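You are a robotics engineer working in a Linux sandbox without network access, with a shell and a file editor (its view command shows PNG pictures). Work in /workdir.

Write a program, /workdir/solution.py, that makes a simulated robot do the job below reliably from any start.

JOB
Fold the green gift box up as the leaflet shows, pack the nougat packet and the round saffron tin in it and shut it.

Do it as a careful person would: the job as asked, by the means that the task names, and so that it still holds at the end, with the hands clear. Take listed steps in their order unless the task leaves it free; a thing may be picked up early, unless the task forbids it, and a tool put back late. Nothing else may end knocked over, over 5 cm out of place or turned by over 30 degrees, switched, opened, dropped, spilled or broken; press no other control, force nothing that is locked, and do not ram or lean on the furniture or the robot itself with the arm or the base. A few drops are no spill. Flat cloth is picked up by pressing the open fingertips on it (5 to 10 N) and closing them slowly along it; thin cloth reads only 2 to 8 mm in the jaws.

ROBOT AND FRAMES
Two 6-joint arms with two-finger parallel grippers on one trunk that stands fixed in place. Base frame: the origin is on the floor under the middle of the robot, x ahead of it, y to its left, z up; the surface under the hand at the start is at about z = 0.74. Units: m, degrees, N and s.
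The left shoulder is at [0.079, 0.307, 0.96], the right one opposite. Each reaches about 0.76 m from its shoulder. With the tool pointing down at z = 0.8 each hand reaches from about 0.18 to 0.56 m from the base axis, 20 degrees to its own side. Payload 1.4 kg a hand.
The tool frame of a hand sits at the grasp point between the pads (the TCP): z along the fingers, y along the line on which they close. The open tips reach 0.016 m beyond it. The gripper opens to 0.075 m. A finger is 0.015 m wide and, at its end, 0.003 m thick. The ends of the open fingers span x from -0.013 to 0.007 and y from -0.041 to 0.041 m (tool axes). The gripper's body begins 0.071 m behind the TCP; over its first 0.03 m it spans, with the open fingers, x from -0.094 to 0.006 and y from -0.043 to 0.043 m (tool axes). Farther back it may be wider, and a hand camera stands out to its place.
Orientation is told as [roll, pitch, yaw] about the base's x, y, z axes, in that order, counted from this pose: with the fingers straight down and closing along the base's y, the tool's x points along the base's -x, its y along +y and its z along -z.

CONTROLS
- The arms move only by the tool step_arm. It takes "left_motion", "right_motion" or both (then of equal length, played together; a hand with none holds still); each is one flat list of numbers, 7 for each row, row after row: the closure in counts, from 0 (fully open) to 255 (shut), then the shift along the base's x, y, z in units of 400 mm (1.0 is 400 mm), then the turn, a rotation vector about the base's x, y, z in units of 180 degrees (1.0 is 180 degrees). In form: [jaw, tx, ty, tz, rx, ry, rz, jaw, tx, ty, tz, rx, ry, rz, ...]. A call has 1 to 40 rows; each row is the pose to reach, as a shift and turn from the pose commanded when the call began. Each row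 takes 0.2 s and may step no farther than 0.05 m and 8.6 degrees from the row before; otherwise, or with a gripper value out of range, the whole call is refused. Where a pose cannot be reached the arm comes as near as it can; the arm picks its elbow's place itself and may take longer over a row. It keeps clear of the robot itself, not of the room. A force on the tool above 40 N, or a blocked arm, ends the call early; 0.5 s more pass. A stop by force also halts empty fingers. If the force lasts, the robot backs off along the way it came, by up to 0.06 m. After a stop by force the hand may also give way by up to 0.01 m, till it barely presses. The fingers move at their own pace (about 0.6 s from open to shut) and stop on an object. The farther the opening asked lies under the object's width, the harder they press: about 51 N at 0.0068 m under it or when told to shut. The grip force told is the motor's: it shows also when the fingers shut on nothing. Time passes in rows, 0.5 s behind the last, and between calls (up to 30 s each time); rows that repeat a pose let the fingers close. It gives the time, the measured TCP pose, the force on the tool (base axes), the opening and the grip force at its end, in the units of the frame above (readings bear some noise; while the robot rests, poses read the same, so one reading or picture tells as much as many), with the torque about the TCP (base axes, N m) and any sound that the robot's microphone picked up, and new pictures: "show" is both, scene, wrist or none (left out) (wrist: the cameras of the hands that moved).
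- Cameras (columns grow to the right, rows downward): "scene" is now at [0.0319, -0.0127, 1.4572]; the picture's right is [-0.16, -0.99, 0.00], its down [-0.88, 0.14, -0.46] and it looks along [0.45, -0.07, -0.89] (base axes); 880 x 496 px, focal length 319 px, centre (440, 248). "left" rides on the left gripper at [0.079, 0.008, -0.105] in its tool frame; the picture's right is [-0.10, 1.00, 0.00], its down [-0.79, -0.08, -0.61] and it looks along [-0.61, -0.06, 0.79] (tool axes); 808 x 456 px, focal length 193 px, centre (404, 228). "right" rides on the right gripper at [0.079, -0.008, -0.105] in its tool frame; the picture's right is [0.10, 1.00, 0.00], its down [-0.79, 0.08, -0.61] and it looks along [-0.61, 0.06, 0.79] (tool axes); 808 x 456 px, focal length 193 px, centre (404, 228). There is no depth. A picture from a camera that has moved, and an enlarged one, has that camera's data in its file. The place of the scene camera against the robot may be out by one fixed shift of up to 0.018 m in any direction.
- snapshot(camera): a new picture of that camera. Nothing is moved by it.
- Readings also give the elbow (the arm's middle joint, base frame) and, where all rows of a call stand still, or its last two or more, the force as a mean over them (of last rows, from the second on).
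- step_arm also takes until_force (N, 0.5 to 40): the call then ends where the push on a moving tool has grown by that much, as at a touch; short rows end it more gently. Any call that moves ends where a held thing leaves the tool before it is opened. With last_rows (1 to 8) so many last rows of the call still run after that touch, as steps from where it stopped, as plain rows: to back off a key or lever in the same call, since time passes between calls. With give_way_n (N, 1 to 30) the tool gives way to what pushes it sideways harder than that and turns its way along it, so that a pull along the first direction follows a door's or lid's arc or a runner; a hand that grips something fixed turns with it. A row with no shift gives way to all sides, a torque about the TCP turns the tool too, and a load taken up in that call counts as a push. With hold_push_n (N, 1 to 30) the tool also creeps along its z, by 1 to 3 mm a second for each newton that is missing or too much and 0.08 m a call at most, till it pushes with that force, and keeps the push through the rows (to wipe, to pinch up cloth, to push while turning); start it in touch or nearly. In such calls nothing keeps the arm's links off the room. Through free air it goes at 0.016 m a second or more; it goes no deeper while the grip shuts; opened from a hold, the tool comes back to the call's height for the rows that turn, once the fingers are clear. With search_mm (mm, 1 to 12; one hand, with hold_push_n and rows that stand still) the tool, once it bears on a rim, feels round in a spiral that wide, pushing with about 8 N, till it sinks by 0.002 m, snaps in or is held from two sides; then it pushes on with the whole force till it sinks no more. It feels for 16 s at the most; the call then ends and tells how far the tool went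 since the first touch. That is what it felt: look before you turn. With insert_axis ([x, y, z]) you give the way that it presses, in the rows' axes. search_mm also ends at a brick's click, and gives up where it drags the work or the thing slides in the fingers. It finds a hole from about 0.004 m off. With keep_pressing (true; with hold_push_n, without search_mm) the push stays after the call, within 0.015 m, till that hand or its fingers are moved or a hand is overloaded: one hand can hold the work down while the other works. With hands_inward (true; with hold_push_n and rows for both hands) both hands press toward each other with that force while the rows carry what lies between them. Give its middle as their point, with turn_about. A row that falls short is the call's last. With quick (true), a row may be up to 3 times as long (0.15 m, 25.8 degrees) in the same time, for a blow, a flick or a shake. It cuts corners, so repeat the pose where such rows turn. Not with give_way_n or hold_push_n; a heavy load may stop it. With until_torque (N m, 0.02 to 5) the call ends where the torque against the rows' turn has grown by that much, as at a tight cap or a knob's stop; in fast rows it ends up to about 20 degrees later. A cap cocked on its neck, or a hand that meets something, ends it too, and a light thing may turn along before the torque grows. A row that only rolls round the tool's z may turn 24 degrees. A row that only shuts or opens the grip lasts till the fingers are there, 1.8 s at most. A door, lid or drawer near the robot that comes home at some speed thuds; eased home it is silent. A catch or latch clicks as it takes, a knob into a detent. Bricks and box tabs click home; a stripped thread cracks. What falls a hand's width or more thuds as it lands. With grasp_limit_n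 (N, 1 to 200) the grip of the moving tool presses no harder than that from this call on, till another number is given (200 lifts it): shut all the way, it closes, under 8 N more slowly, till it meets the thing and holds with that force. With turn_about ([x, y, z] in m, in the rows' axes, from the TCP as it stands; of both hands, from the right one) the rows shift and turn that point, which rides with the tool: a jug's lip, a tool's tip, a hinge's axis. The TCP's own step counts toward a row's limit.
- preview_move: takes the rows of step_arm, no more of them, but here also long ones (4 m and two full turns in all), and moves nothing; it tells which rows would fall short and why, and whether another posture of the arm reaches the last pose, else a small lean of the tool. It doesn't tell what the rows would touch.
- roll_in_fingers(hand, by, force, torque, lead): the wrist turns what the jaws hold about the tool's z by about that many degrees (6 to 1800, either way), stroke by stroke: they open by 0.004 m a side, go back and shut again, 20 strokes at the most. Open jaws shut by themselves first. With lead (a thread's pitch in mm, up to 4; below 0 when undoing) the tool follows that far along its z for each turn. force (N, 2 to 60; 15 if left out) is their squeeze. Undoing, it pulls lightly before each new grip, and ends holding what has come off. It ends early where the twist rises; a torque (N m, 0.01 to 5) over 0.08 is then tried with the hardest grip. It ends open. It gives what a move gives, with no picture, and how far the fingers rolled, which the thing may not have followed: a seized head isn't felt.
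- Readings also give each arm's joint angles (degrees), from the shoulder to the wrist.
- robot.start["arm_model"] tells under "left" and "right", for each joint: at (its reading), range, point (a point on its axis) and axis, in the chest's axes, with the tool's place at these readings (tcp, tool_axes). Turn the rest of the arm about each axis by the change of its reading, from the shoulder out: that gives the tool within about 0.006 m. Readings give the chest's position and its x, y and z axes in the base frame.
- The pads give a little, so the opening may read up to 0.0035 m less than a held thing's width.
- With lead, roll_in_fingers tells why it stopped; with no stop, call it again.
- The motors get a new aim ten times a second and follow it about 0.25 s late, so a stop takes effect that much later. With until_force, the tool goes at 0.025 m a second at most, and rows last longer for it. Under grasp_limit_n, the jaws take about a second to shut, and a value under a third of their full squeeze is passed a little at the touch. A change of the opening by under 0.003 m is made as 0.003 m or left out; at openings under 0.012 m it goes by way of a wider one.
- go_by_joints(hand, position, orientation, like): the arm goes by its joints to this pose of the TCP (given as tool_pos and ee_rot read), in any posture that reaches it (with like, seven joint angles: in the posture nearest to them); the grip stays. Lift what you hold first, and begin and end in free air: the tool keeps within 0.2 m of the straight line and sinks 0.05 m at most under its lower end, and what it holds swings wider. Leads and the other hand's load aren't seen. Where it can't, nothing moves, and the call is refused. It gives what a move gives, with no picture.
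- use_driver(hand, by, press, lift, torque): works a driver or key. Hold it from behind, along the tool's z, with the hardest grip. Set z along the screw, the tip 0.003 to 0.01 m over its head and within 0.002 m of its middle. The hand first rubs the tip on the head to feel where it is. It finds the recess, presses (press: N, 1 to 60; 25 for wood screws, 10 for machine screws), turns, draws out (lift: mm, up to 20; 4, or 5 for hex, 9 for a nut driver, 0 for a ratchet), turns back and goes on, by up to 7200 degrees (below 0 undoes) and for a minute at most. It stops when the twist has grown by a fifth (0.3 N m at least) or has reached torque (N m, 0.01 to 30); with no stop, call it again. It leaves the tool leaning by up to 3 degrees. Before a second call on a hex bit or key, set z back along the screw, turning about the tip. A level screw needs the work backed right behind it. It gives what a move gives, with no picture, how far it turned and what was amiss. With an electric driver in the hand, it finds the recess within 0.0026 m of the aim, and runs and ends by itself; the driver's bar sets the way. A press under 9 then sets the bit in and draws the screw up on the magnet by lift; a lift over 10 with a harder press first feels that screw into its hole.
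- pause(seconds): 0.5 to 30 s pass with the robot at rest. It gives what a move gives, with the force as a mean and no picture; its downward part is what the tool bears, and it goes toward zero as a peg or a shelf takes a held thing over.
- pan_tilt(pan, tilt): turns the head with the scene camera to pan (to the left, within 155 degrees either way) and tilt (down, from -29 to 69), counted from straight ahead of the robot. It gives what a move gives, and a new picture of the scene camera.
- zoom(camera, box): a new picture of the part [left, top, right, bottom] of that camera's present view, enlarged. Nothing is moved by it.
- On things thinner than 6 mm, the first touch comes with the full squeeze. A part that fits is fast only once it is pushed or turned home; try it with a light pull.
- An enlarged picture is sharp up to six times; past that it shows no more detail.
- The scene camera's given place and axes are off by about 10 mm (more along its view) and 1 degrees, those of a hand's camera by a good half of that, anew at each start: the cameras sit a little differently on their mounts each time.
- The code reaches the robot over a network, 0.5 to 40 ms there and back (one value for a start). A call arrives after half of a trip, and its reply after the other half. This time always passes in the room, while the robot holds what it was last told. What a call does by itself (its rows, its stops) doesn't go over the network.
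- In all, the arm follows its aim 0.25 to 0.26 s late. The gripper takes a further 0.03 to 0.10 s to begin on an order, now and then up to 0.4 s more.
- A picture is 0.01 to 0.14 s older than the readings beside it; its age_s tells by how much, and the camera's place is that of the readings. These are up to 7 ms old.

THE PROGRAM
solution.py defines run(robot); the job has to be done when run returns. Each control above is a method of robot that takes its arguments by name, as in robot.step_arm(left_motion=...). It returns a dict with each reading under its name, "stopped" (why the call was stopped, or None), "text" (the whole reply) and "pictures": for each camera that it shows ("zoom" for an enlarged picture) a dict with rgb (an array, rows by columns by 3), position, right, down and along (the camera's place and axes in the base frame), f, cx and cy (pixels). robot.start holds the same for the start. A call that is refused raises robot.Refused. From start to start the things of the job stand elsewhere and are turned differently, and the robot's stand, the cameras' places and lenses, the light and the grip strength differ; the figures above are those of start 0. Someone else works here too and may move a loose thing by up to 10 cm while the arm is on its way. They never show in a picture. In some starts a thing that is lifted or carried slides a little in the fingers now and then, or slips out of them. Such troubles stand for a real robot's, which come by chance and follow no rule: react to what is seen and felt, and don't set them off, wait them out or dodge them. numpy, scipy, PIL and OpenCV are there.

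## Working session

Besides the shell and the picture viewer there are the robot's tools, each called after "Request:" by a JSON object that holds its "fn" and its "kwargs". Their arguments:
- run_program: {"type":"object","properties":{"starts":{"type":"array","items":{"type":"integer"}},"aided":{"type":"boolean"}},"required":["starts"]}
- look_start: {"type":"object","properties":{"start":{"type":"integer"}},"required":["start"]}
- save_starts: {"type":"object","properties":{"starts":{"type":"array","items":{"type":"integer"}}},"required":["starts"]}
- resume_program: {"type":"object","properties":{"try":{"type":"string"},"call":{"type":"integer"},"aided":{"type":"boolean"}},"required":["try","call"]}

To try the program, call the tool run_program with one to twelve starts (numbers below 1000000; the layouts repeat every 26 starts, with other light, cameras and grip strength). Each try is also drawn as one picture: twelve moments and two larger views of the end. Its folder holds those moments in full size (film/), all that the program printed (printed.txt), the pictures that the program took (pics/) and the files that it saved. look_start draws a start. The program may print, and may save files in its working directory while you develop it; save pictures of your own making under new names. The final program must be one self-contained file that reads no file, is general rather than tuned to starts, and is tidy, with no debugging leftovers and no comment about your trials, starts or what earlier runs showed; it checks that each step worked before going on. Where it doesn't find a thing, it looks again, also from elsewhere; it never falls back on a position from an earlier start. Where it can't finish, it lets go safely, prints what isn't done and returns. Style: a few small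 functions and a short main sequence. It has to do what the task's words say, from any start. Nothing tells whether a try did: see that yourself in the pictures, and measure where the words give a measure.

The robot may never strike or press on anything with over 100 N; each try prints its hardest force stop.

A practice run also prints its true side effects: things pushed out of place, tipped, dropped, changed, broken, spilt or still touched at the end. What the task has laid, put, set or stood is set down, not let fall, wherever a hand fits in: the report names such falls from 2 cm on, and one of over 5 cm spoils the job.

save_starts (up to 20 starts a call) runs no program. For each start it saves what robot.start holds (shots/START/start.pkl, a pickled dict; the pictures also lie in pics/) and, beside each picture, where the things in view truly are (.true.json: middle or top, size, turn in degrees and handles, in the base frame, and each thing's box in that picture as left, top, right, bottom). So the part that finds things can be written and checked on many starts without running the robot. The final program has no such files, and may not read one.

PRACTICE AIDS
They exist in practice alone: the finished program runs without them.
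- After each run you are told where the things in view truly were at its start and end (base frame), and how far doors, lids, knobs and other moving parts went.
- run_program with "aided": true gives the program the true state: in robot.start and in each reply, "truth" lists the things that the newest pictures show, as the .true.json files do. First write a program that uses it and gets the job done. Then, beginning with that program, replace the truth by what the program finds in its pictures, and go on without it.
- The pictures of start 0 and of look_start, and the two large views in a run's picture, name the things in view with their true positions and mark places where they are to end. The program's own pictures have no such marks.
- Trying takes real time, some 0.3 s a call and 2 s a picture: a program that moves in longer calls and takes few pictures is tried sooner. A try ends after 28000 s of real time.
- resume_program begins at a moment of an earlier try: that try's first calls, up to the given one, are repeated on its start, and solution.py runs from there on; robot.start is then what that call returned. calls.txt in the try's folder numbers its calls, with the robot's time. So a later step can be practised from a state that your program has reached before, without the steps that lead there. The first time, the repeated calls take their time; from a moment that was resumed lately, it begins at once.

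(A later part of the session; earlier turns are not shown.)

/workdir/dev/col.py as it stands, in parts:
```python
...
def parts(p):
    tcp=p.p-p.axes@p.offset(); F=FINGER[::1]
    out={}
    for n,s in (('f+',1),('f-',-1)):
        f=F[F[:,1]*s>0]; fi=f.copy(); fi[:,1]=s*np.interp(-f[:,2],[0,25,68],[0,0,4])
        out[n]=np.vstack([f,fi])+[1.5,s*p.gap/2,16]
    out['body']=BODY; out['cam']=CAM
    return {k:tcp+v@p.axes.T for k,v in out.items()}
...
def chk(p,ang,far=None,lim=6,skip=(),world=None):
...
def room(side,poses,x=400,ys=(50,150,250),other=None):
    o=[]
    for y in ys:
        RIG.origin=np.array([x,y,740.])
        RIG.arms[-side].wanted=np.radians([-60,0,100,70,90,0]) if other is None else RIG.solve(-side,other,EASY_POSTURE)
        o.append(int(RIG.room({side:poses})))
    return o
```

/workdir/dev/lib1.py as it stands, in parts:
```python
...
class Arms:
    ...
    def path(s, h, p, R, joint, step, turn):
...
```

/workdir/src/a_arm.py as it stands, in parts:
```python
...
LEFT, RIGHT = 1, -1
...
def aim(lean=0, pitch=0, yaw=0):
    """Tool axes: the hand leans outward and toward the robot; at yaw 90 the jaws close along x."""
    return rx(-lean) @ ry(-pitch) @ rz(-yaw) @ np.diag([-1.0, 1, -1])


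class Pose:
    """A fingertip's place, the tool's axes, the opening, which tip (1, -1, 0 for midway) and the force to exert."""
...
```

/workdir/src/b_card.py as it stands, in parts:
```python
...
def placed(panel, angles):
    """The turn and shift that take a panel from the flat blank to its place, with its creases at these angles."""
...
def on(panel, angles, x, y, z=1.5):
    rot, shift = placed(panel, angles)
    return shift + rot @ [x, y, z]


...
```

```bash
cd /workdir; python3 - <<'E'
import json,glob
for i in range(13):
    f=sorted(glob.glob(f'shots/{i}/pics/*scene*.true.json'))[0]; t=json.load(open(f)); t=t if isinstance(t,list) else t.get('things',t)
    d={x['name']:x for x in t}
    print(i,[(n[:6],[round(v*1000) for v in d[n]['centre'][:2]],d[n].get('yaw')) for n in ('green gift box','sweets board') if n in d])
E
cat > /tmp/t3.py <<'E'
import sys; sys.path.insert(0,'/workdir/dev')
from col import *
def wing(a,e,phi,x=184,y=112,gap=3):
    an={'back':a,'wing':e,'lid':0 if a<145 else 145-a}
    return Pose(on('wing',an,x,y),placed('lid',an)[0]@aim(90-e,-phi),gap),an
def ear(w,a,e,phi,gap=3):
    sg=-1 if w=='front' else 1; an={w:a,w+' ear':e}
    return Pose(on(w+' ear',an,sg*87,123),placed(w,an)[0]@aim(90-e,-sg*phi),gap),an
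def low(p): return int(min(v[:,2].min() for v in parts(p).values()))
for phi in (0,5,10):
    print('ear phi',phi,[(a,e,low(ear('back',a,e,phi)[0]),room(RIGHT,[ear('back',a,e,phi)[0]],385,(120,250))) for a,e in ((0,38),(25,38),(48,40),(48,45))])
for phi in (3,8):
  for x in (360,385):
    print('wing phi',phi,x,[(a,e,low(wing(a,e,phi)[0]),room(RIGHT,[wing(a,e,phi)[0]],x,(120,200,250))) for a,e in ((21,25),(50,18),(70,8),(90,0),(110,-8),(130,-15),(170,-22))])
hold=Pose([-42,20,3],aim(0,40),70)
print(room(LEFT,[hold],385,(120,250)),chk(hold,{'back':128}),chk(hold,{'back':135}))
for e,phi in ((60,13),(45,20),(45,28)):
    print('front',e,phi,[(a,chk(ear('front',a,e,phi)[0],{'front':a,'front ear':e,'back':90,'back ear':be},skip=['front ear']),room(RIGHT,[ear('front',a,e,phi)[0]],410,(120,250))) for a,be in ((0,0),(30,0),(48,0),(48,90))])
E
python3 /tmp/t3.py
```

```text
0 [('green ', [345, 50], -90.0), ('sweets', [339, -327], -75.0)]
1 [('green ', [395, 150], -90.0), ('sweets', [436, -246], 154.0)]
2 [('green ', [395, 50], -90.0), ('sweets', [492, -366], -141.0)]
3 [('green ', [345, 200], -90.0)]
4 [('green ', [295, 100], -90.0)]
5 [('green ', [395, 250], -90.0)]
6 [('green ', [345, 100], -90.0), ('sweets', [428, -318], -55.0)]
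7 [('green ', [395, 100], -90.0), ('sweets', [403, -280], -4.0)]
8 [('green ', [445, 200], -90.0)]
9 [('green ', [295, 150], -90.0), ('sweets', [297, -259], -37.0)]
10 [('green ', [445, 250], -90.0)]
11 [('green ', [395, 150], -90.0), ('sweets', [462, -233], -174.0)]
12 [('green ', [345, 200], -90.0)]
ear phi 0 [(0, 38, 18, [119, 137]), (25, 38, 27, [145, 145]), (48, 40, 0, [114, 125]), (48, 45, 7, [116, 117])]
ear phi 5 [(0, 38, 18, [112, 115]), (25, 38, 28, [139, 154]), (48, 40, 12, [129, 129]), (48, 45, 20, [121, 121])]
ear phi 10 [(0, 38, 18, [107, -99]), (25, 38, 28, [134, 158]), (48, 40, 23, [134, 134]), (48, 45, 31, [125, 125])]
wing phi 3 360 [(21, 25, 52, [93, 110, 121]), (50, 18, 39, [92, 117, 132]), (70, 8, 25, [70, 94, 103]), (90, 0, 27, [54, 65, 76]), (110, -8, 25, [43, 74, 81]), (130, -15, 34, [53, 84, 87]), (170, -22, 25, [58, 51, 51])]
wing phi 3 385 [(21, 25, 52, [91, 108, 77]), (50, 18, 39, [90, 114, 128]), (70, 8, 25, [67, 95, 110]), (90, 0, 27, [50, 77, 87]), (110, -8, 25, [39, 69, 86]), (130, -15, 34, [49, 77, 93]), (170, -22, 25, [53, 74, 74])]
wing phi 8 360 [(21, 25, 54, [88, 102, 86]), (50, 18, 50, [89, 112, 125]), (70, 8, 37, [70, 97, 113]), (90, 0, 39, [60, 89, 105]), (110, -8, 37, [57, 87, 103]), (130, -15, 44, [72, 87, 88]), (170, -22, 34, [48, 44, 45])]
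wing phi 8 385 [(21, 25, 54, [86, 50, -99]), (50, 18, 50, [87, 109, 121]), (70, 8, 37, [68, 93, 108]), (90, 0, 39, [56, 84, 100]), (110, -8, 37, [53, 81, 97]), (130, -15, 44, [67, 95, 108]), (170, -22, 34, [66, 65, 66])]
[-8, -8] table/f+:-1 floor/f+:-1 front/f+:5 lid/f+:-1 table/f-:-1 floor/f-:-1 front/f-:5 lid/f-:-1 lid/body:0 tuck/body:-0 table/f+:-1 floor/f+:-1 front/f+:5 lid/f+:-1 table/f-:-1 floor/f-:-1 front/f-:5 lid/f-:-1 lid/body:-1 tuck/body:-1
front 60 13 [(0, '', [6, 6]), (30, 'wing/body:-1', [95, 95]), (48, 'back ear/f-:2 wing/body:-1', [64, -99]), (48, 'wing/body:-1', [64, -99])]
front 45 20 [(0, '', [-5, -5]), (30, '', [63, 63]), (48, '', [120, 120]), (48, '', [120, 120])]
front 45 28 [(0, '', [-17, -17]), (30, '', [45, 45]), (48, '', [103, 103]), (48, '', [103, 103])]
```

```bash
cd /workdir; ls; cat src/a_arm.py; cat src/b_card.py
```

```text
__pycache__
b.sh
dev
pics
runs
shots
solution.py
src
start0
v.sh
import cv2
import numpy as np
from scipy.ndimage import map_coordinates
from scipy.optimize import least_squares

# Lengths are in mm. The box frame has its origin under the middle of the box's floor, x toward
# the lid, y to the left and z up. Hand poses are written for the left hand and mirrored for the right.
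LEFT, RIGHT = 1, -1
NAME = {LEFT: 'left', RIGHT: 'right'}
FRICTION_LAG = np.radians([0.33, 0.95, 0.75, 0.8, 0.88, 0.75])
STIFFNESS = np.array([80, 80, 80, 10, 10, 10]) * 1000.0
EASY_POSTURE = np.radians([0, 30, 80, 30, 90, 0])
# Spheres (x, y, z, radius) that wrap the hand, in tool axes.
HAND_SPHERES = np.array([[0, 30, 0, 15], [0, -30, 0, 15], [-75, 28, -72, 25], [-75, -28, -72, 25], [-20, 28, -72, 25],
                         [-20, -28, -72, 25], [-44, 0, -135, 42], [30, 0, -130, 25], [95, 0, -115, 36]])


class Failed(Exception):
    """A step did not work."""


def turn(vector):
    return cv2.Rodrigues(np.asarray(vector, float))[0]


def turn_vector(matrix):
    return cv2.Rodrigues(matrix)[0].ravel()


def rx(deg): return turn([np.radians(deg), 0, 0])
def ry(deg): return turn([0, np.radians(deg), 0])
def rz(deg): return turn([0, 0, np.radians(deg)])
def sin(deg): return np.sin(np.radians(deg))
def cos(deg): return np.cos(np.radians(deg))


def aim(lean=0, pitch=0, yaw=0):
    """Tool axes: the hand leans outward and toward the robot; at yaw 90 the jaws close along x."""
    return rx(-lean) @ ry(-pitch) @ rz(-yaw) @ np.diag([-1.0, 1, -1])


class Pose:
    """A fingertip's place, the tool's axes, the opening, which tip (1, -1, 0 for midway) and the force to exert."""

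    def __init__(self, p, axes, gap=0, tip=0, force=(0, 0, 0), grip=False):
        self.p, self.axes, self.gap, self.tip = np.array(p, float), axes, gap, tip
        self.force, self.grip = np.array(force, float), grip

    def but(self, by=0, **changes):
        return Pose(**{**vars(self), 'p': self.p + by, **changes})

    def back(self, distance):
        return self.but(by=-distance * self.axes[:, 2], force=(0, 0, 0))

    def turned(self, matrix, about):
        return self.but(p=about + matrix @ (self.p - about), axes=matrix @ self.axes)

    def toward(self, other, t):
        def mix(a, b): return a + t * (b - a)
        axes = turn(t * turn_vector(other.axes @ self.axes.T)) @ self.axes
        return Pose(mix(self.p, other.p), axes, mix(self.gap, other.gap), mix(self.tip, other.tip),
                    mix(self.force, other.force), other.grip)

    def rows_to(self, other, step):
        angle = np.degrees(np.linalg.norm(turn_vector(other.axes @ self.axes.T)))
        return max(np.linalg.norm(other.p - self.p) / step, angle / min(6, step / 2 + 1),
                   np.linalg.norm(other.force - self.force) / 2.5, abs(other.gap - self.gap) / 15)

    def offset(self):
        return np.array([1.5, self.tip * (self.gap / 2 + 1), 16])

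    def jaw(self):
        return 255 if self.grip else int(round(255 * (1 - np.clip(self.gap, 0, 75) / 75)))


class Arm:
    """Kinematics of one arm, and the joint angles that it was last sent to."""

    def __init__(self, start, side):
        model, used = start['arm_model'][NAME[side]], [0, 1, 3, 4, 5, 6]
        chest = np.array(start['chest position'])
        self.side, self.name = side, NAME[side]
        self.at, self.limits = np.radians(model['at'])[used], np.radians(model['range'])[used]
        self.points = (np.array(model['point'])[used] + chest) * 1000
        self.axes = np.array([a / np.linalg.norm(a) for a in np.array(model['axis'])[used]])
        self.tcp, self.tool = (np.array(model['tcp']) + chest) * 1000, turn(turn_vector(np.array(model['tool_axes']).T))
        self.error = np.zeros(6)
        self.sent, self.wanted, self.lead, self.pose = self.read(start), self.read(start), np.zeros(6), None

    def read(self, reply):
        return np.radians(np.delete(reply[self.name + '_joint angles'], 2))

    def forward(self, q):
        """TCP, tool axes, Jacobian and a point on each joint's axis."""
        rot, shift, axes, points = np.eye(3), np.zeros(3), [], []
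        for axis, point, angle in zip(self.axes, self.points, q - self.at):
            axes.append(rot @ axis)
            points.append(rot @ point + shift)
            rot = rot @ turn(axis * angle)
            shift = points[-1] - rot @ point
        tcp, axes, points = rot @ self.tcp + shift, np.array(axes), np.array(points)
        return tcp, rot @ self.tool, np.vstack([np.cross(axes, tcp - points).T, axes.T]), points

    def inverse(self, tcp, axes, q):
        """Joint readings that truly put the tool there, or None."""
        weight = np.array([1, 1, 1, 200, 200, 200])
        for q in (q, EASY_POSTURE):
            for _ in range(40):
                p, rot, jac, _ = self.forward(q + self.error)
                miss, jac = np.r_[tcp - p, turn_vector(axes @ rot.T)] * weight, jac * weight[:, None]
                if np.linalg.norm(miss) < 0.05:
                    return q
                step = np.linalg.solve(jac.T @ jac + 30 * np.eye(6), jac.T @ miss)
                q = np.clip(q + step * min(1, 0.4 / np.abs(step).max()), *self.limits.T)
        return None

    def spheres(self, q):
        tcp, rot, _, j = self.forward(q)
        links = [j[4], j[3], (2 * j[3] + j[2]) / 3, (j[3] + 2 * j[2]) / 3, j[2]]
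        return np.vstack([tcp + HAND_SPHERES[:, :3] @ rot.T, links]), np.r_[HAND_SPHERES[:, 3], 50, 59, 50, 50, 60]


class Rig:
    """Moves both arms through poses given in the box frame, allowing for their soft, sticky joints."""

    def __init__(self, robot):
        self.robot, self.reply = robot, robot.start
        self.arms = {side: Arm(robot.start, side) for side in NAME}
        self.origin, self.yaw = np.array([0, 0, 740.0]), 0.0

    def frame(self, side):
        return rz(self.yaw) @ np.diag([1.0, side, 1])

    def tool(self, side, pose):
        frame = self.frame(side)
        return self.origin + frame @ (pose.p - pose.axes @ pose.offset()), frame @ pose.axes @ np.diag([1.0, side, 1])

    def pose_of(self, side, q, like):
        tcp, rot = self.arms[side].forward(q + self.arms[side].error)[:2]
        axes = self.frame(side).T @ rot @ np.diag([1.0, side, 1])
        return like.but(p=self.frame(side).T @ (tcp - self.origin) + axes @ like.offset(), axes=axes)

    def tip(self, side):
        """Where the fingertip is by the readings."""
        arm = self.arms[side]
        return self.pose_of(side, arm.read(self.reply), arm.pose).p

    def at(self, side):
        return self.arms[side].pose

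    def set_box(self, origin, yaw):
        self.origin, self.yaw = np.array(origin, float), yaw
        for side, arm in self.arms.items():
            arm.pose = arm.pose and self.pose_of(side, arm.wanted, arm.pose)

    def solve(self, side, pose, q):
        q = self.arms[side].inverse(*self.tool(side, pose), q)
        if q is None:
            raise Failed('the %s hand cannot reach %s' % (NAME[side], pose.p.round()))
        return q

    def plan(self, paths, step, swing):
        """Joint angles and poses, row by row, for hands that keep in step; with swing, the first pose is reached by the joints."""
        rows = {side: [(self.arms[side].wanted, self.at(side))] for side in paths}
        for index, goals in enumerate(zip(*paths.values())):
            legs = [(side, goal, *rows[side][-1]) for side, goal in zip(paths, goals)]
            if swing and index == 0:
                changes = [self.solve(side, goal, q) - q for side, goal, q, _ in legs]
                count = int(np.degrees(np.abs(changes).max()) / 4) + 1
                for (side, goal, q, _), change in zip(legs, changes):
                    rows[side] += [(q + change * (i + 1) / count, goal) for i in range(count)]
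                continue
            count = int(max(last.rows_to(goal, step) for _, goal, _, last in legs)) + 1
            for side, goal, q, last in legs:
                for i in range(count):
                    between = last.toward(goal, (i + 1) / count)
                    q = self.solve(side, between, q)
                    rows[side].append((q, between))
        return {side: plan[1:] for side, plan in rows.items()}

    def commands(self, side, rows):
        """Joint targets that lead the wanted ones by the friction's lag and by the force to exert."""
        arm, out, last = self.arms[side], [], self.arms[side].sent
        for q, pose in rows:
            arm.lead = np.clip(arm.lead + (q - arm.wanted) / np.radians(0.15), -1, 1)
            arm.wanted, arm.pose = q, pose
            push = arm.forward(q + arm.error)[2][:3].T @ self.frame(side) @ pose.force / STIFFNESS
            target = np.clip(q + FRICTION_LAG * arm.lead + push, arm.limits[:, 0] + 0.005, arm.limits[:, 1] - 0.005)
            (p0, r0), (p1, r1) = arm.forward(last)[:2], arm.forward(target)[:2]
            count = int(max(np.linalg.norm(p1 - p0) / 46, np.linalg.norm(turn_vector(r1 @ r0.T)) / np.radians(8))) + 1
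            out += [(last + (target - last) * (i + 1) / count, pose.jaw()) for i in range(count)]
            last = target
        return out

    def move(self, paths, step=12, swing=False, hold=1, **options):
        """Run one hand or both ({side: pose or poses}) along straight lines, step mm a row."""
        plans = self.plan({side: p if isinstance(p, list) else [p] for side, p in paths.items()}, step, swing)
        rows = {side: self.commands(side, plan) for side, plan in plans.items()}
        total = max(map(len, rows.values())) + hold
        for first in range(0, total, 40):
            motions = {}
            for side, targets in rows.items():
                arm, flat = self.arms[side], []
                p0, r0 = arm.forward(arm.sent)[:2]
                for arm.sent, jaw in (targets + targets[-1:] * total)[first:min(total, first + 40)]:
                    p, r = arm.forward(arm.sent)[:2]
                    flat += [jaw, *((p - p0) / 400), *(turn_vector(r @ r0.T) / np.pi)]
                motions[arm.name + '_motion'] = [float(v) for v in flat]
            self.reply = self.robot.step_arm(**motions, **options)
            if self.reply['stopped'] or 'out of reach' in self.reply['text']:
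                raise Failed('a move ended early: %s' % (self.reply['stopped'] or self.reply['text'].split('\n')[-1]))

    def width(self, side):
        return self.reply[NAME[side] + '_grip_width'] * 1000

    def room(self, paths):
        """Least slack (mm or degrees) along the paths: to joint limits, the trunk and the other arm."""
        slack, spheres = [], {s: [a.spheres(a.wanted)] for s, a in self.arms.items()}
        for side, poses in paths.items():
            arm, q, spheres[side] = self.arms[side], EASY_POSTURE, []
            for pose in poses:
                q = arm.inverse(*self.tool(side, pose), q)
                if q is None:
                    return -99
                slack.append(3 * np.degrees(np.abs(arm.limits - q[:, None]).min()))
                centres, radii = arm.spheres(q)
                spheres[side].append((centres, radii))
                slack.append((np.linalg.norm(np.maximum(centres[:, [0, 2]] - [160, 875], 0), axis=1) - radii).min())
        slack += [(np.linalg.norm(a[:, None] - b, axis=2) - ra[:, None] - rb).min()
                  for a, ra in spheres[LEFT] for b, rb in spheres[RIGHT]]
        return min(slack)

    def choose(self, paths_for, choices, enough=20):
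        """The first of the choices whose paths leave enough room, else the roomiest."""
        rooms = []
        for choice in choices:
            rooms.append(self.room(paths_for(choice)))
            if rooms[-1] >= enough:
                break
        return choices[int(np.argmax(rooms))]


# The left half of the flat blank. Each panel: parent, a point on its crease, the turn that folds it, outline.
PANELS = {
    'floor': (None, None, None, [(-56.5, 0), (-56.5, 93), (56.5, 93), (56.5, 0)]),
    'front': ('floor', (-56.5, 0), ry, [(-105.5, 0), (-106.5, 4.5), (-110, 9), (-116, 11), (-116, 91.5), (-56.5, 91.5), (-56.5, 0)]),
    'back': ('floor', (56.5, 0), lambda a: ry(-a), [(56.5, 0), (56.5, 91.5), (116, 91.5), (116, 0)]),
    'lid': ('back', (116, 0), lambda a: ry(-a), [(116, 0), (116, 83.5), (226.5, 83.5), (226.5, 0)]),
    'tuck': ('lid', (226.5, 0), lambda a: ry(-a), [(226.5, 0), (226.5, 78), (259, 78), (267, 76.4), (274, 71.5), (279, 64.5), (280.5, 56.5), (280.5, 0)]),
    'front ear': ('front', (0, 90), rx, [(-114.5, 90), (-112, 118), (-99, 144), (-62, 144), (-58.8, 141), (-58.8, 90)]),
    'back ear': ('back', (0, 90), rx, [(58.8, 90), (58.8, 141), (62, 144), (99, 144), (112, 118), (114.5, 90)]),
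    'outer': ('floor', (0, 93), rx, [(-58, 93), (-58.3, 152), (58.3, 152), (58, 93)]),
    'top': ('outer', (0, 152), rx, [(-58.3, 152), (-54.5, 159), (54.5, 159), (58.3, 152)]),
    'inner': ('top', (0, 159), rx, [(-54.3, 159), (-51, 218.5), (51, 218.5), (54.3, 159)]),
    'wing': ('lid', (0, 82), rx, [(119, 82), (121.8, 93.6), (128.7, 105), (138.7, 115.3), (151.5, 124.7), (166, 133.1), (203.3, 133.1), (220.3, 82)]),
}


def placed(panel, angles):
    """The turn and shift that take a panel from the flat blank to its place, with its creases at these angles."""
    parent, crease, fold, _ = PANELS[panel]
    if parent is None:
        return np.eye(3), np.zeros(3)
    (rot, shift), own, crease = placed(parent, angles), fold(angles.get(panel, 0)), np.array([*crease, 1.5])
    return rot @ own, shift + rot @ (crease - own @ crease)


def on(panel, angles, x, y, z=1.5):
    rot, shift = placed(panel, angles)
    return shift + rot @ [x, y, z]


def finger_points():
    """Points on the edges of the shut fingers, in tool axes from between their tips."""
    d = np.arange(0, 69, 1.5)
    wide = np.interp(d, [0, 10, 30, 45, 55, 68], [-5.5, -14.5, -36.5, -51.5, -65.5, -95])
    thick = np.interp(d, [0, 25, 68], [2, 7, 28])
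    return np.vstack([np.c_[5.5 + t * (wide - 5.5), sign * (thick + t * (2.5 - thick)), -d]
                      for t in np.linspace(0, 1, 9) for sign in (1, -1)])


FINGER = finger_points()


def behind(panel, angles, x, y, axes, face=-1):
    """Shut fingers with their tips at (x, y) of a panel, just touching its outer (-1) or inner (1) face."""
    rot, shift = placed(panel, angles)
    points = FINGER @ axes.T @ rot + [x, y, 0]
    outline = np.float32(PANELS[panel][3])
    over = [cv2.pointPolygonTest(outline, (float(p[0]), abs(float(p[1]))), False) >= 0 for p in points]
    depth = 1.5 + (-face * points[over, 2]).max()
    return Pose(shift + rot @ [x, y, 1.5 + face * depth], axes)
```

```bash
cd /workdir; cat dev/h.py; cat dev/s1.py; cat dev/col.py; cat dev/dry.py; cat b.sh v.sh; ls dev; ls runs 2>/dev/null | tail -5
```

```text
# ---- development harness
import pickle, os
np.set_printoptions(precision=1, suppress=True, linewidth=200)
OFF0 = {LEFT: np.radians([-0.89, -0.25, 1.09, -1.1, -1.9, 0.1]), RIGHT: np.radians([0.34, 0.62, -0.27, 0.86, 2.76, 0.69])}
class Count:
    def __init__(s, r): s.r = r; s.n = 0; s.start = r.start; s.Refused = getattr(r, 'Refused', KeyError)
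    def __getattr__(s, k):
        def f(**a):
            s.n += 1; r = getattr(s.r, k)(**a)
            ex = [l for l in r['text'].split('\n') if not l.startswith(('clock', 'left_', 'right_', 'chest', 'head', 'left joints', 'right joints'))]
            if ex and k in ('step_arm', 'pause'): print('  !%d' % s.n, str(ex)[:200])
            return r
        return f
TRUE = {}
def T(A, cam='scene', sync=False, tag='', show=()):
    if cam == 'scene':
        c = A.cam0; q = (A.origin / 1000 + [0.02, 0, 0.04] - c['position']) @ np.array([c['right'], c['down'], c['along']]).T
        u = np.array([c['cx'], c['cy']]) + c['f'] * q[:2] / q[2]
        r = A.robot.zoom(camera='scene', box=[int(u[0] - 120), int(u[1] - 67), int(u[0] + 120), int(u[1] + 67)])
    else: r = A.robot.snapshot(camera=NAME[cam])
    o = []
    for t in r.get('truth') or []:
        TRUE[t['name']] = t
        if t['name'] == 'green gift box':
            o.append('box %s %.1f tilt %s' % ((np.array(t['centre']) * 1000 - A.origin).round(0), t['yaw'] + 90 - A.yaw, t['tilt']))
            if sync: A.set_box([t['centre'][0] * 1000, t['centre'][1] * 1000, 740], t['yaw'] + 90)
        elif 'now' in t and abs(t['now']) > 1.5: o.append(''.join(x[0] for x in t['name'].split()[3:]).upper() + '=%.0f' % t['now'])
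    o += ['%s@%s' % (n, (rz(-A.yaw) @ (np.array(t['centre']) * 1000 - A.origin)).round(0)) for t in r.get('truth') or [] for n in show if t['name'] == 'green gift box ' + n]
    print('T%d' % A.robot.n, tag, ' '.join(sorted(o)), '|', *['%s%s w%.0f' % (NAME[s][0], (A.tip(s) - A.at(s).p).round(0), A.width(s)) for s in NAME if A.at(s)])
def pack(o):
    if type(o).__name__ in ('Arm', 'Pose', 'Eye', 'Card'): return ('@', type(o).__name__, pack(vars(o)))
    if isinstance(o, dict): return {k: pack(v) for k, v in o.items()}
    return o
def unpack(o):
    if isinstance(o, tuple) and len(o) == 3 and isinstance(o[0], str) and o[0] == '@':
        x = object.__new__(globals()[o[1]]); vars(x).update(unpack(o[2])); return x
    if isinstance(o, dict): return {k: unpack(v) for k, v in o.items()}
    return o
def stages(robot, todo, resume=None):
    fake = type(robot).__name__ == 'Fake'
    if resume:
        d = unpack(pickle.load(open('/workdir/runs/%s/%s.pkl' % resume, 'rb')))
        A = object.__new__(Rig); A.robot = Count(robot); A.reply = robot.start; A.robot.n = d.pop('n'); vars(A).update(d)
        if fake and robot.BOX[0] != 345: A.origin = np.array(robot.BOX)
    else:
        A = Rig(Count(robot)); A.cam0 = {k: v for k, v in robot.start['pictures']['scene'].items() if k != 'rgb'}
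        for s in NAME: A.arms[s].error = OFF0[s]
        A.origin = np.array(robot.BOX if fake else [345, 50, 740.])
    for f in todo:
        try: f(A)
        except Failed as e:
            if fake: raise
            import traceback; print('FAILED', e, [(f.name, f.lineno) for f in traceback.extract_tb(e.__traceback__)][1:-1]); return
        pickle.dump(pack({**{k: v for k, v in vars(A).items() if k not in ('robot', 'reply')}, 'n': A.robot.n}), open(f.__name__ + '.pkl', 'wb')); print('==', f.__name__, 'ends at call', A.robot.n)

PARK = Pose([-30, 230, 190], aim(15, 10, 20))
FRONT_CREASE = np.array([-56.5, 0, 1.5])
def park(A, *sides): A.move({s: PARK.but(gap=A.at(s).gap if A.at(s) else 0) for s in sides}, swing=True)
def press(A, side, pose, force=16):
    A.move({side: [pose.but(by=[0, 0, 45]), pose.but(by=[0, 0, 12]), pose.but(by=[0, 0, -2]), pose.but(force=[0, 0, -force])]}, swing=True)
def lift(A, side, by=45):
    A.move({side: [A.at(side).but(force=(0, 0, 0)), A.at(side).but(by=[0, 0, by], force=(0, 0, 0))]}, hold=0)

def slide(A):
    park(A, LEFT, RIGHT)
    goal = np.array([415, max(A.origin[1], 140), 740])
    for _ in range(3):
        d = rz(-A.yaw) @ (goal - A.origin)
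        if np.linalg.norm(d) < 9 and abs(A.yaw) < 4: break
        press(A, LEFT, Pose([0, 0, 3], aim(0, 10), 70), 5)
        u = d / np.linalg.norm(d)
        A.move({LEFT: [A.at(LEFT).but(force=4 * u + [0, 0, -5]), A.at(LEFT).turned(rz(-1.2 * A.yaw), np.zeros(3)).but(by=1.2 * d + 3 * u, force=4 * u + [0, 0, -5])]}, step=10)
        lift(A, LEFT, 70); A.set_box(goal, 0)
        T(A, sync=True)

def pry(A, s=RIGHT):
    press(A, -s, Pose([-12, 50, 3], aim(30, 0, 90), 70))
    T(A, sync=True)
    tip = Pose([-80, 157, 0], aim(0, 0))
    A.move({s: [tip.but(by=[0, 0, 40]), tip.but(by=[0, 0, 10])]}, swing=True, hold=0)
    edge = tip.but(p=[-80, 146, 0])
    def at(a, F=2.5):
        d, n = np.array([0, cos(a), sin(a)]), np.array([0, -sin(a), cos(a)])
        return Pose([-80, 90, 1.5] + 56 * d - 1.5 * n, aim(-min(a, 18)), force=-F * d)
    A.move({s: [tip.but(by=[0, 0, -3]), tip.but(force=[0, 0, -3]), edge.but(force=[0, -2.5, -3]), edge.but(force=[0, -4, -3])]}, step=4)
    A.move({s: [edge.but(force=[0, -3, -2]), at(0)] + [at(a) for a in range(4, 42, 4)]}, step=10, hold=0); T(A, s)
    A.move({s: [A.at(s).but(by=[0, 10, 8], force=(0, 0, 0)), tip.but(by=[0, 10, 50])]}); T(A, s, sync=True)

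def ear_grip(wall, angle, ear, slant, **more):
    angles = {wall: angle, wall + ' ear': ear}
    sign = 1 if wall == 'back' else -1
    return Pose(on(wall + ' ear', angles, sign * 87, 123), placed(wall, angles)[0] @ aim(90 - ear, -sign * slant), 3, grip=True).but(**more)

def wall_grip(angle, **more):
    return Pose([-56.5, 32, 33], aim(28, 0, 90), 3, grip=True).turned(ry(angle - 90), FRONT_CREASE).but(**more)

def rolled(pose, side, roll):
    """A pose that rides with the box when its right side is raised (left for negative angles)."""
    return pose.turned(rx(-roll * side), np.array([0, 220 * np.sign(roll) * side, 0]))

def pinch(A, s, force=30):
    A.move({s: A.at(s).but(grip=True, gap=3)}, hold=5, grasp_limit_n=force)

def let_go(A, s, gap=24, back=60):
    A.move({s: A.at(s).but(grip=False, gap=gap, force=(0, 0, 0))}, hold=3)
    A.move({s: A.at(s).back(back)}, hold=0)

def front(A, s=RIGHT):
    scoop = Pose([-86, 156, 1], aim(50, 12), 22, 1)
    A.move({s: [scoop.but(by=[0, 0, 40]), scoop.but(by=[0, 0, 8]), scoop.but(force=[0, 0, -1]), scoop.but(p=[-86, 136, 1], force=[0, 0, -1])]}, swing=True, step=5)
    def ear(e, r, **k): return Pose(on('front ear', {'front ear': e}, -86, 90 + r, -1), aim(min(50, 90 - e), 12), 22, 1).but(**k)
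    A.move({s: [ear(15, 45).but(by=[0, 2, -3]), ear(40, 44), ear(45, 34), ear_grip('front', 0, 60, 13, gap=14, grip=False)]}, step=5)
    pinch(A, s); T(A, s)
    A.move({s: [ear_grip('front', a, 60, 13, force=[0, 0, -2]) for a in range(6, 49, 6)]}); T(A, s)
    lift(A, -s, 70)
    take = Pose(wall_grip(48).p, wall_grip(60).axes, 40)
    A.move({-s: [take.back(60), take]}, swing=True); T(A, -s)
    pinch(A, -s); T(A, -s)
    let_go(A, s, 40, 70)
    A.move({-s: [wall_grip(a) for a in range(60, 91, 10)]})
    A.move({-s: wall_grip(90, gap=12, grip=False)}, hold=2); pinch(A, -s, 200); T(A, s, sync=True)

def back(A, s=RIGHT):
    roll = 12 * -s
    A.move({-s: [rolled(wall_grip(90 - 10 * t), -s, roll * t) for t in (.25, .5, .75, 1)]})
    take = rolled(ear_grip('back', 0, 0, 2, grip=False, gap=70), s, roll).but(by=[0, 0, -10])
    A.move({s: [take.back(45), take]}, swing=True); T(A, s, show=['right back ear']); print(take.p)
    pinch(A, s, 200); T(A, s)
    def go(angles):
        f = lambda a: np.array([0, 0, -0.012 * a])
        A.move({s: [rolled(ear_grip('back', a, 0, 2, force=f(a)), s, roll) for a in angles], -s: [rolled(wall_grip(np.interp(a, [90, 140], [88, 55]), force=-f(a)), -s, roll) for a in angles]}); T(A, s, show=['right back ear', 'front wall'])
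    go(range(6, 121, 6)); go(range(126, 151, 6)); go(range(156, 175, 6)); go(range(168, 84, -6))
    let_go(A, s, 40, 50); T(A, s)
    A.move({-s: [rolled(wall_grip(90), -s, roll * t) for t in (.75, .5, .25, 0)]}); T(A, sync=True)

def run(robot):
    stages(robot, [front, back], ('031_start0', 'pry'))
"""offline clearance of a hand (left-hand notation) to the card"""
import sys; sys.path.insert(0,'/workdir')
import numpy as np, cv2, pickle
import solution as S
from solution import *
def box(x,y,z,d=7):
    g=np.stack(np.meshgrid(*[np.linspace(a,b,int((b-a)/d)+2) for a,b in (x,y,z)]),-1).reshape(-1,3)
    return g[(np.isin(g[:,0],x))|np.isin(g[:,1],y)|np.isin(g[:,2],z)]
th=np.radians(np.arange(0,360,15))
BODY=np.vstack([box((-94,6),(-47,47),(-101,-71)), np.vstack([np.c_[-44+33*np.cos(th),33*np.sin(th),np.full(len(th),z)] for z in range(-190,-100,8)])])
c=box((-22,22),(-22,22),(-22,5)); CAM=np.vstack([c@ry(-37.6).T+[79,0,-105], box((0,70),(-12,12),(-140,-125))])
def parts(p):
    tcp=p.p-p.axes@p.offset(); F=FINGER[::1]
    out={}
    for n,s in (('f+',1),('f-',-1)):
        f=F[F[:,1]*s>0]; fi=f.copy(); fi[:,1]=s*np.interp(-f[:,2],[0,25,68],[0,0,4])
        out[n]=np.vstack([f,fi])+[1.5,s*p.gap/2,16]
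    out['body']=BODY; out['cam']=CAM
    return {k:tcp+v@p.axes.T for k,v in out.items()}
def poly_d(pts,poly):
    a=np.array(poly,float); b=np.roll(a,-1,0); d=b-a; L=(d*d).sum(1)+1e-9
    t=np.clip(((pts[:,None]-a)*d).sum(2)/L,0,1); dist=np.linalg.norm(pts[:,None]-a-t[...,None]*d,axis=2).min(1)
    y=pts[:,1,None]; cross=((a[:,1]>y)!=(b[:,1]>y))&(pts[:,0,None]<a[:,0]+(y-a[:,1])*d[:,0]/np.where(d[:,1]==0,1,d[:,1]))
    return np.where(cross.sum(1)%2,0,dist)
def chk(p,ang,far=None,lim=6,skip=(),world=None):
    P=parts(p); res={}
    for k,v in P.items():
        z=(v if world is None else v@world[0].T+world[1])[:,2].min()
        if z<lim: res['table/'+k]=z
        for sgn,an in ((1,ang),(-1,far or ang)):
            for n in PANELS:
                if n in skip and k[0]=='f': continue
                r,s=placed(n,an); q=(v*[1,sgn,1]-s)@r; q=q[np.abs(q[:,2]-1.5)<lim+2]
                if len(q):
                    d=np.hypot(poly_d(q[:,:2],PANELS[n][3]),q[:,2]-1.5).min()-1.5
                    key=('~' if sgn<0 and n not in('floor','front','back','lid','tuck') else '')+n+'/'+k
                    if d<lim: res[key]=min(d,res.get(key,99))
    return ' '.join('%s:%.0f'%kv for kv in res.items())
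class F_: start=pickle.load(open('/workdir/shots/0/start.pkl','rb'))
RIG=Rig(F_)
def room(side,poses,x=400,ys=(50,150,250),other=None):
    o=[]
    for y in ys:
        RIG.origin=np.array([x,y,740.])
        RIG.arms[-side].wanted=np.radians([-60,0,100,70,90,0]) if other is None else RIG.solve(-side,other,EASY_POSTURE)
        o.append(int(RIG.room({side:poses})))
    return o
import sys; sys.path.insert(0,'/workdir')
import pickle, solution as S, numpy as np, io,contextlib,os
class Fake:
    def __init__(s,b): s.start=pickle.load(open('/workdir/shots/0/start.pkl','rb')); s.BOX=b
    def __getattr__(s,n): return lambda **k: dict(s.start, pictures={'zoom':0}, text='clock', stopped=None, truth=[])
os.chdir('/tmp'); S.DRY=True
mv=S.Rig.move
def move(A,paths,**k):
    ps={s:(p if isinstance(p,list) else [p]) for s,p in paths.items()}
    r=min(A.room({s:[p[min(i,len(p)-1)]] for s,p in ps.items()}) for i in range(max(map(len,ps.values()))))
    if r<8: print('   room %.0f line %d'%(r,sys._getframe(1).f_lineno),sys._getframe(1).f_code.co_name,[(S.NAME[s],p[-1].p.round()) for s,p in ps.items()],file=sys.stderr)
    mv(A,paths,**k)
S.Rig.move=move
for b in ([[345,50,740.]] if len(sys.argv)<2 else [[390,y,740.] for y in map(float,sys.argv[1:])]):
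    print(b,file=sys.stderr)
    try:
        with contextlib.redirect_stdout(io.StringIO()): S.run(Fake(b))
        print('ok',file=sys.stderr)
    except S.Failed as e:
        import traceback; print('FAIL',e,[(f.name,f.lineno) for f in traceback.extract_tb(e.__traceback__)][3:-3],file=sys.stderr)
#!/bin/bash
cd /workdir; cat "$@" > solution.py; python3 -m py_compile solution.py
#!/bin/bash
# v.sh cols width [glob] : montage of last run's pictures
cd /workdir; d=${RUN:-$(ls -d runs/* | tail -1)}; echo $d
python3 dev/m.py pics/a.png $1 $2 $(ls $d/pics/${3:-*}.png | grep -v '/000_')
cal.py
cal2.py
col.py
col2.py
dry.py
e1.py
e2.py
e3.py
e4.py
e5.py
e6.py
fr.py
g.py
h.py
kin.py
lib0.py
lib1.py
lib2.py
m.py
s1.py
vis0.py
028_start0
029_start0
030_start0
031_start0
032_start0
```

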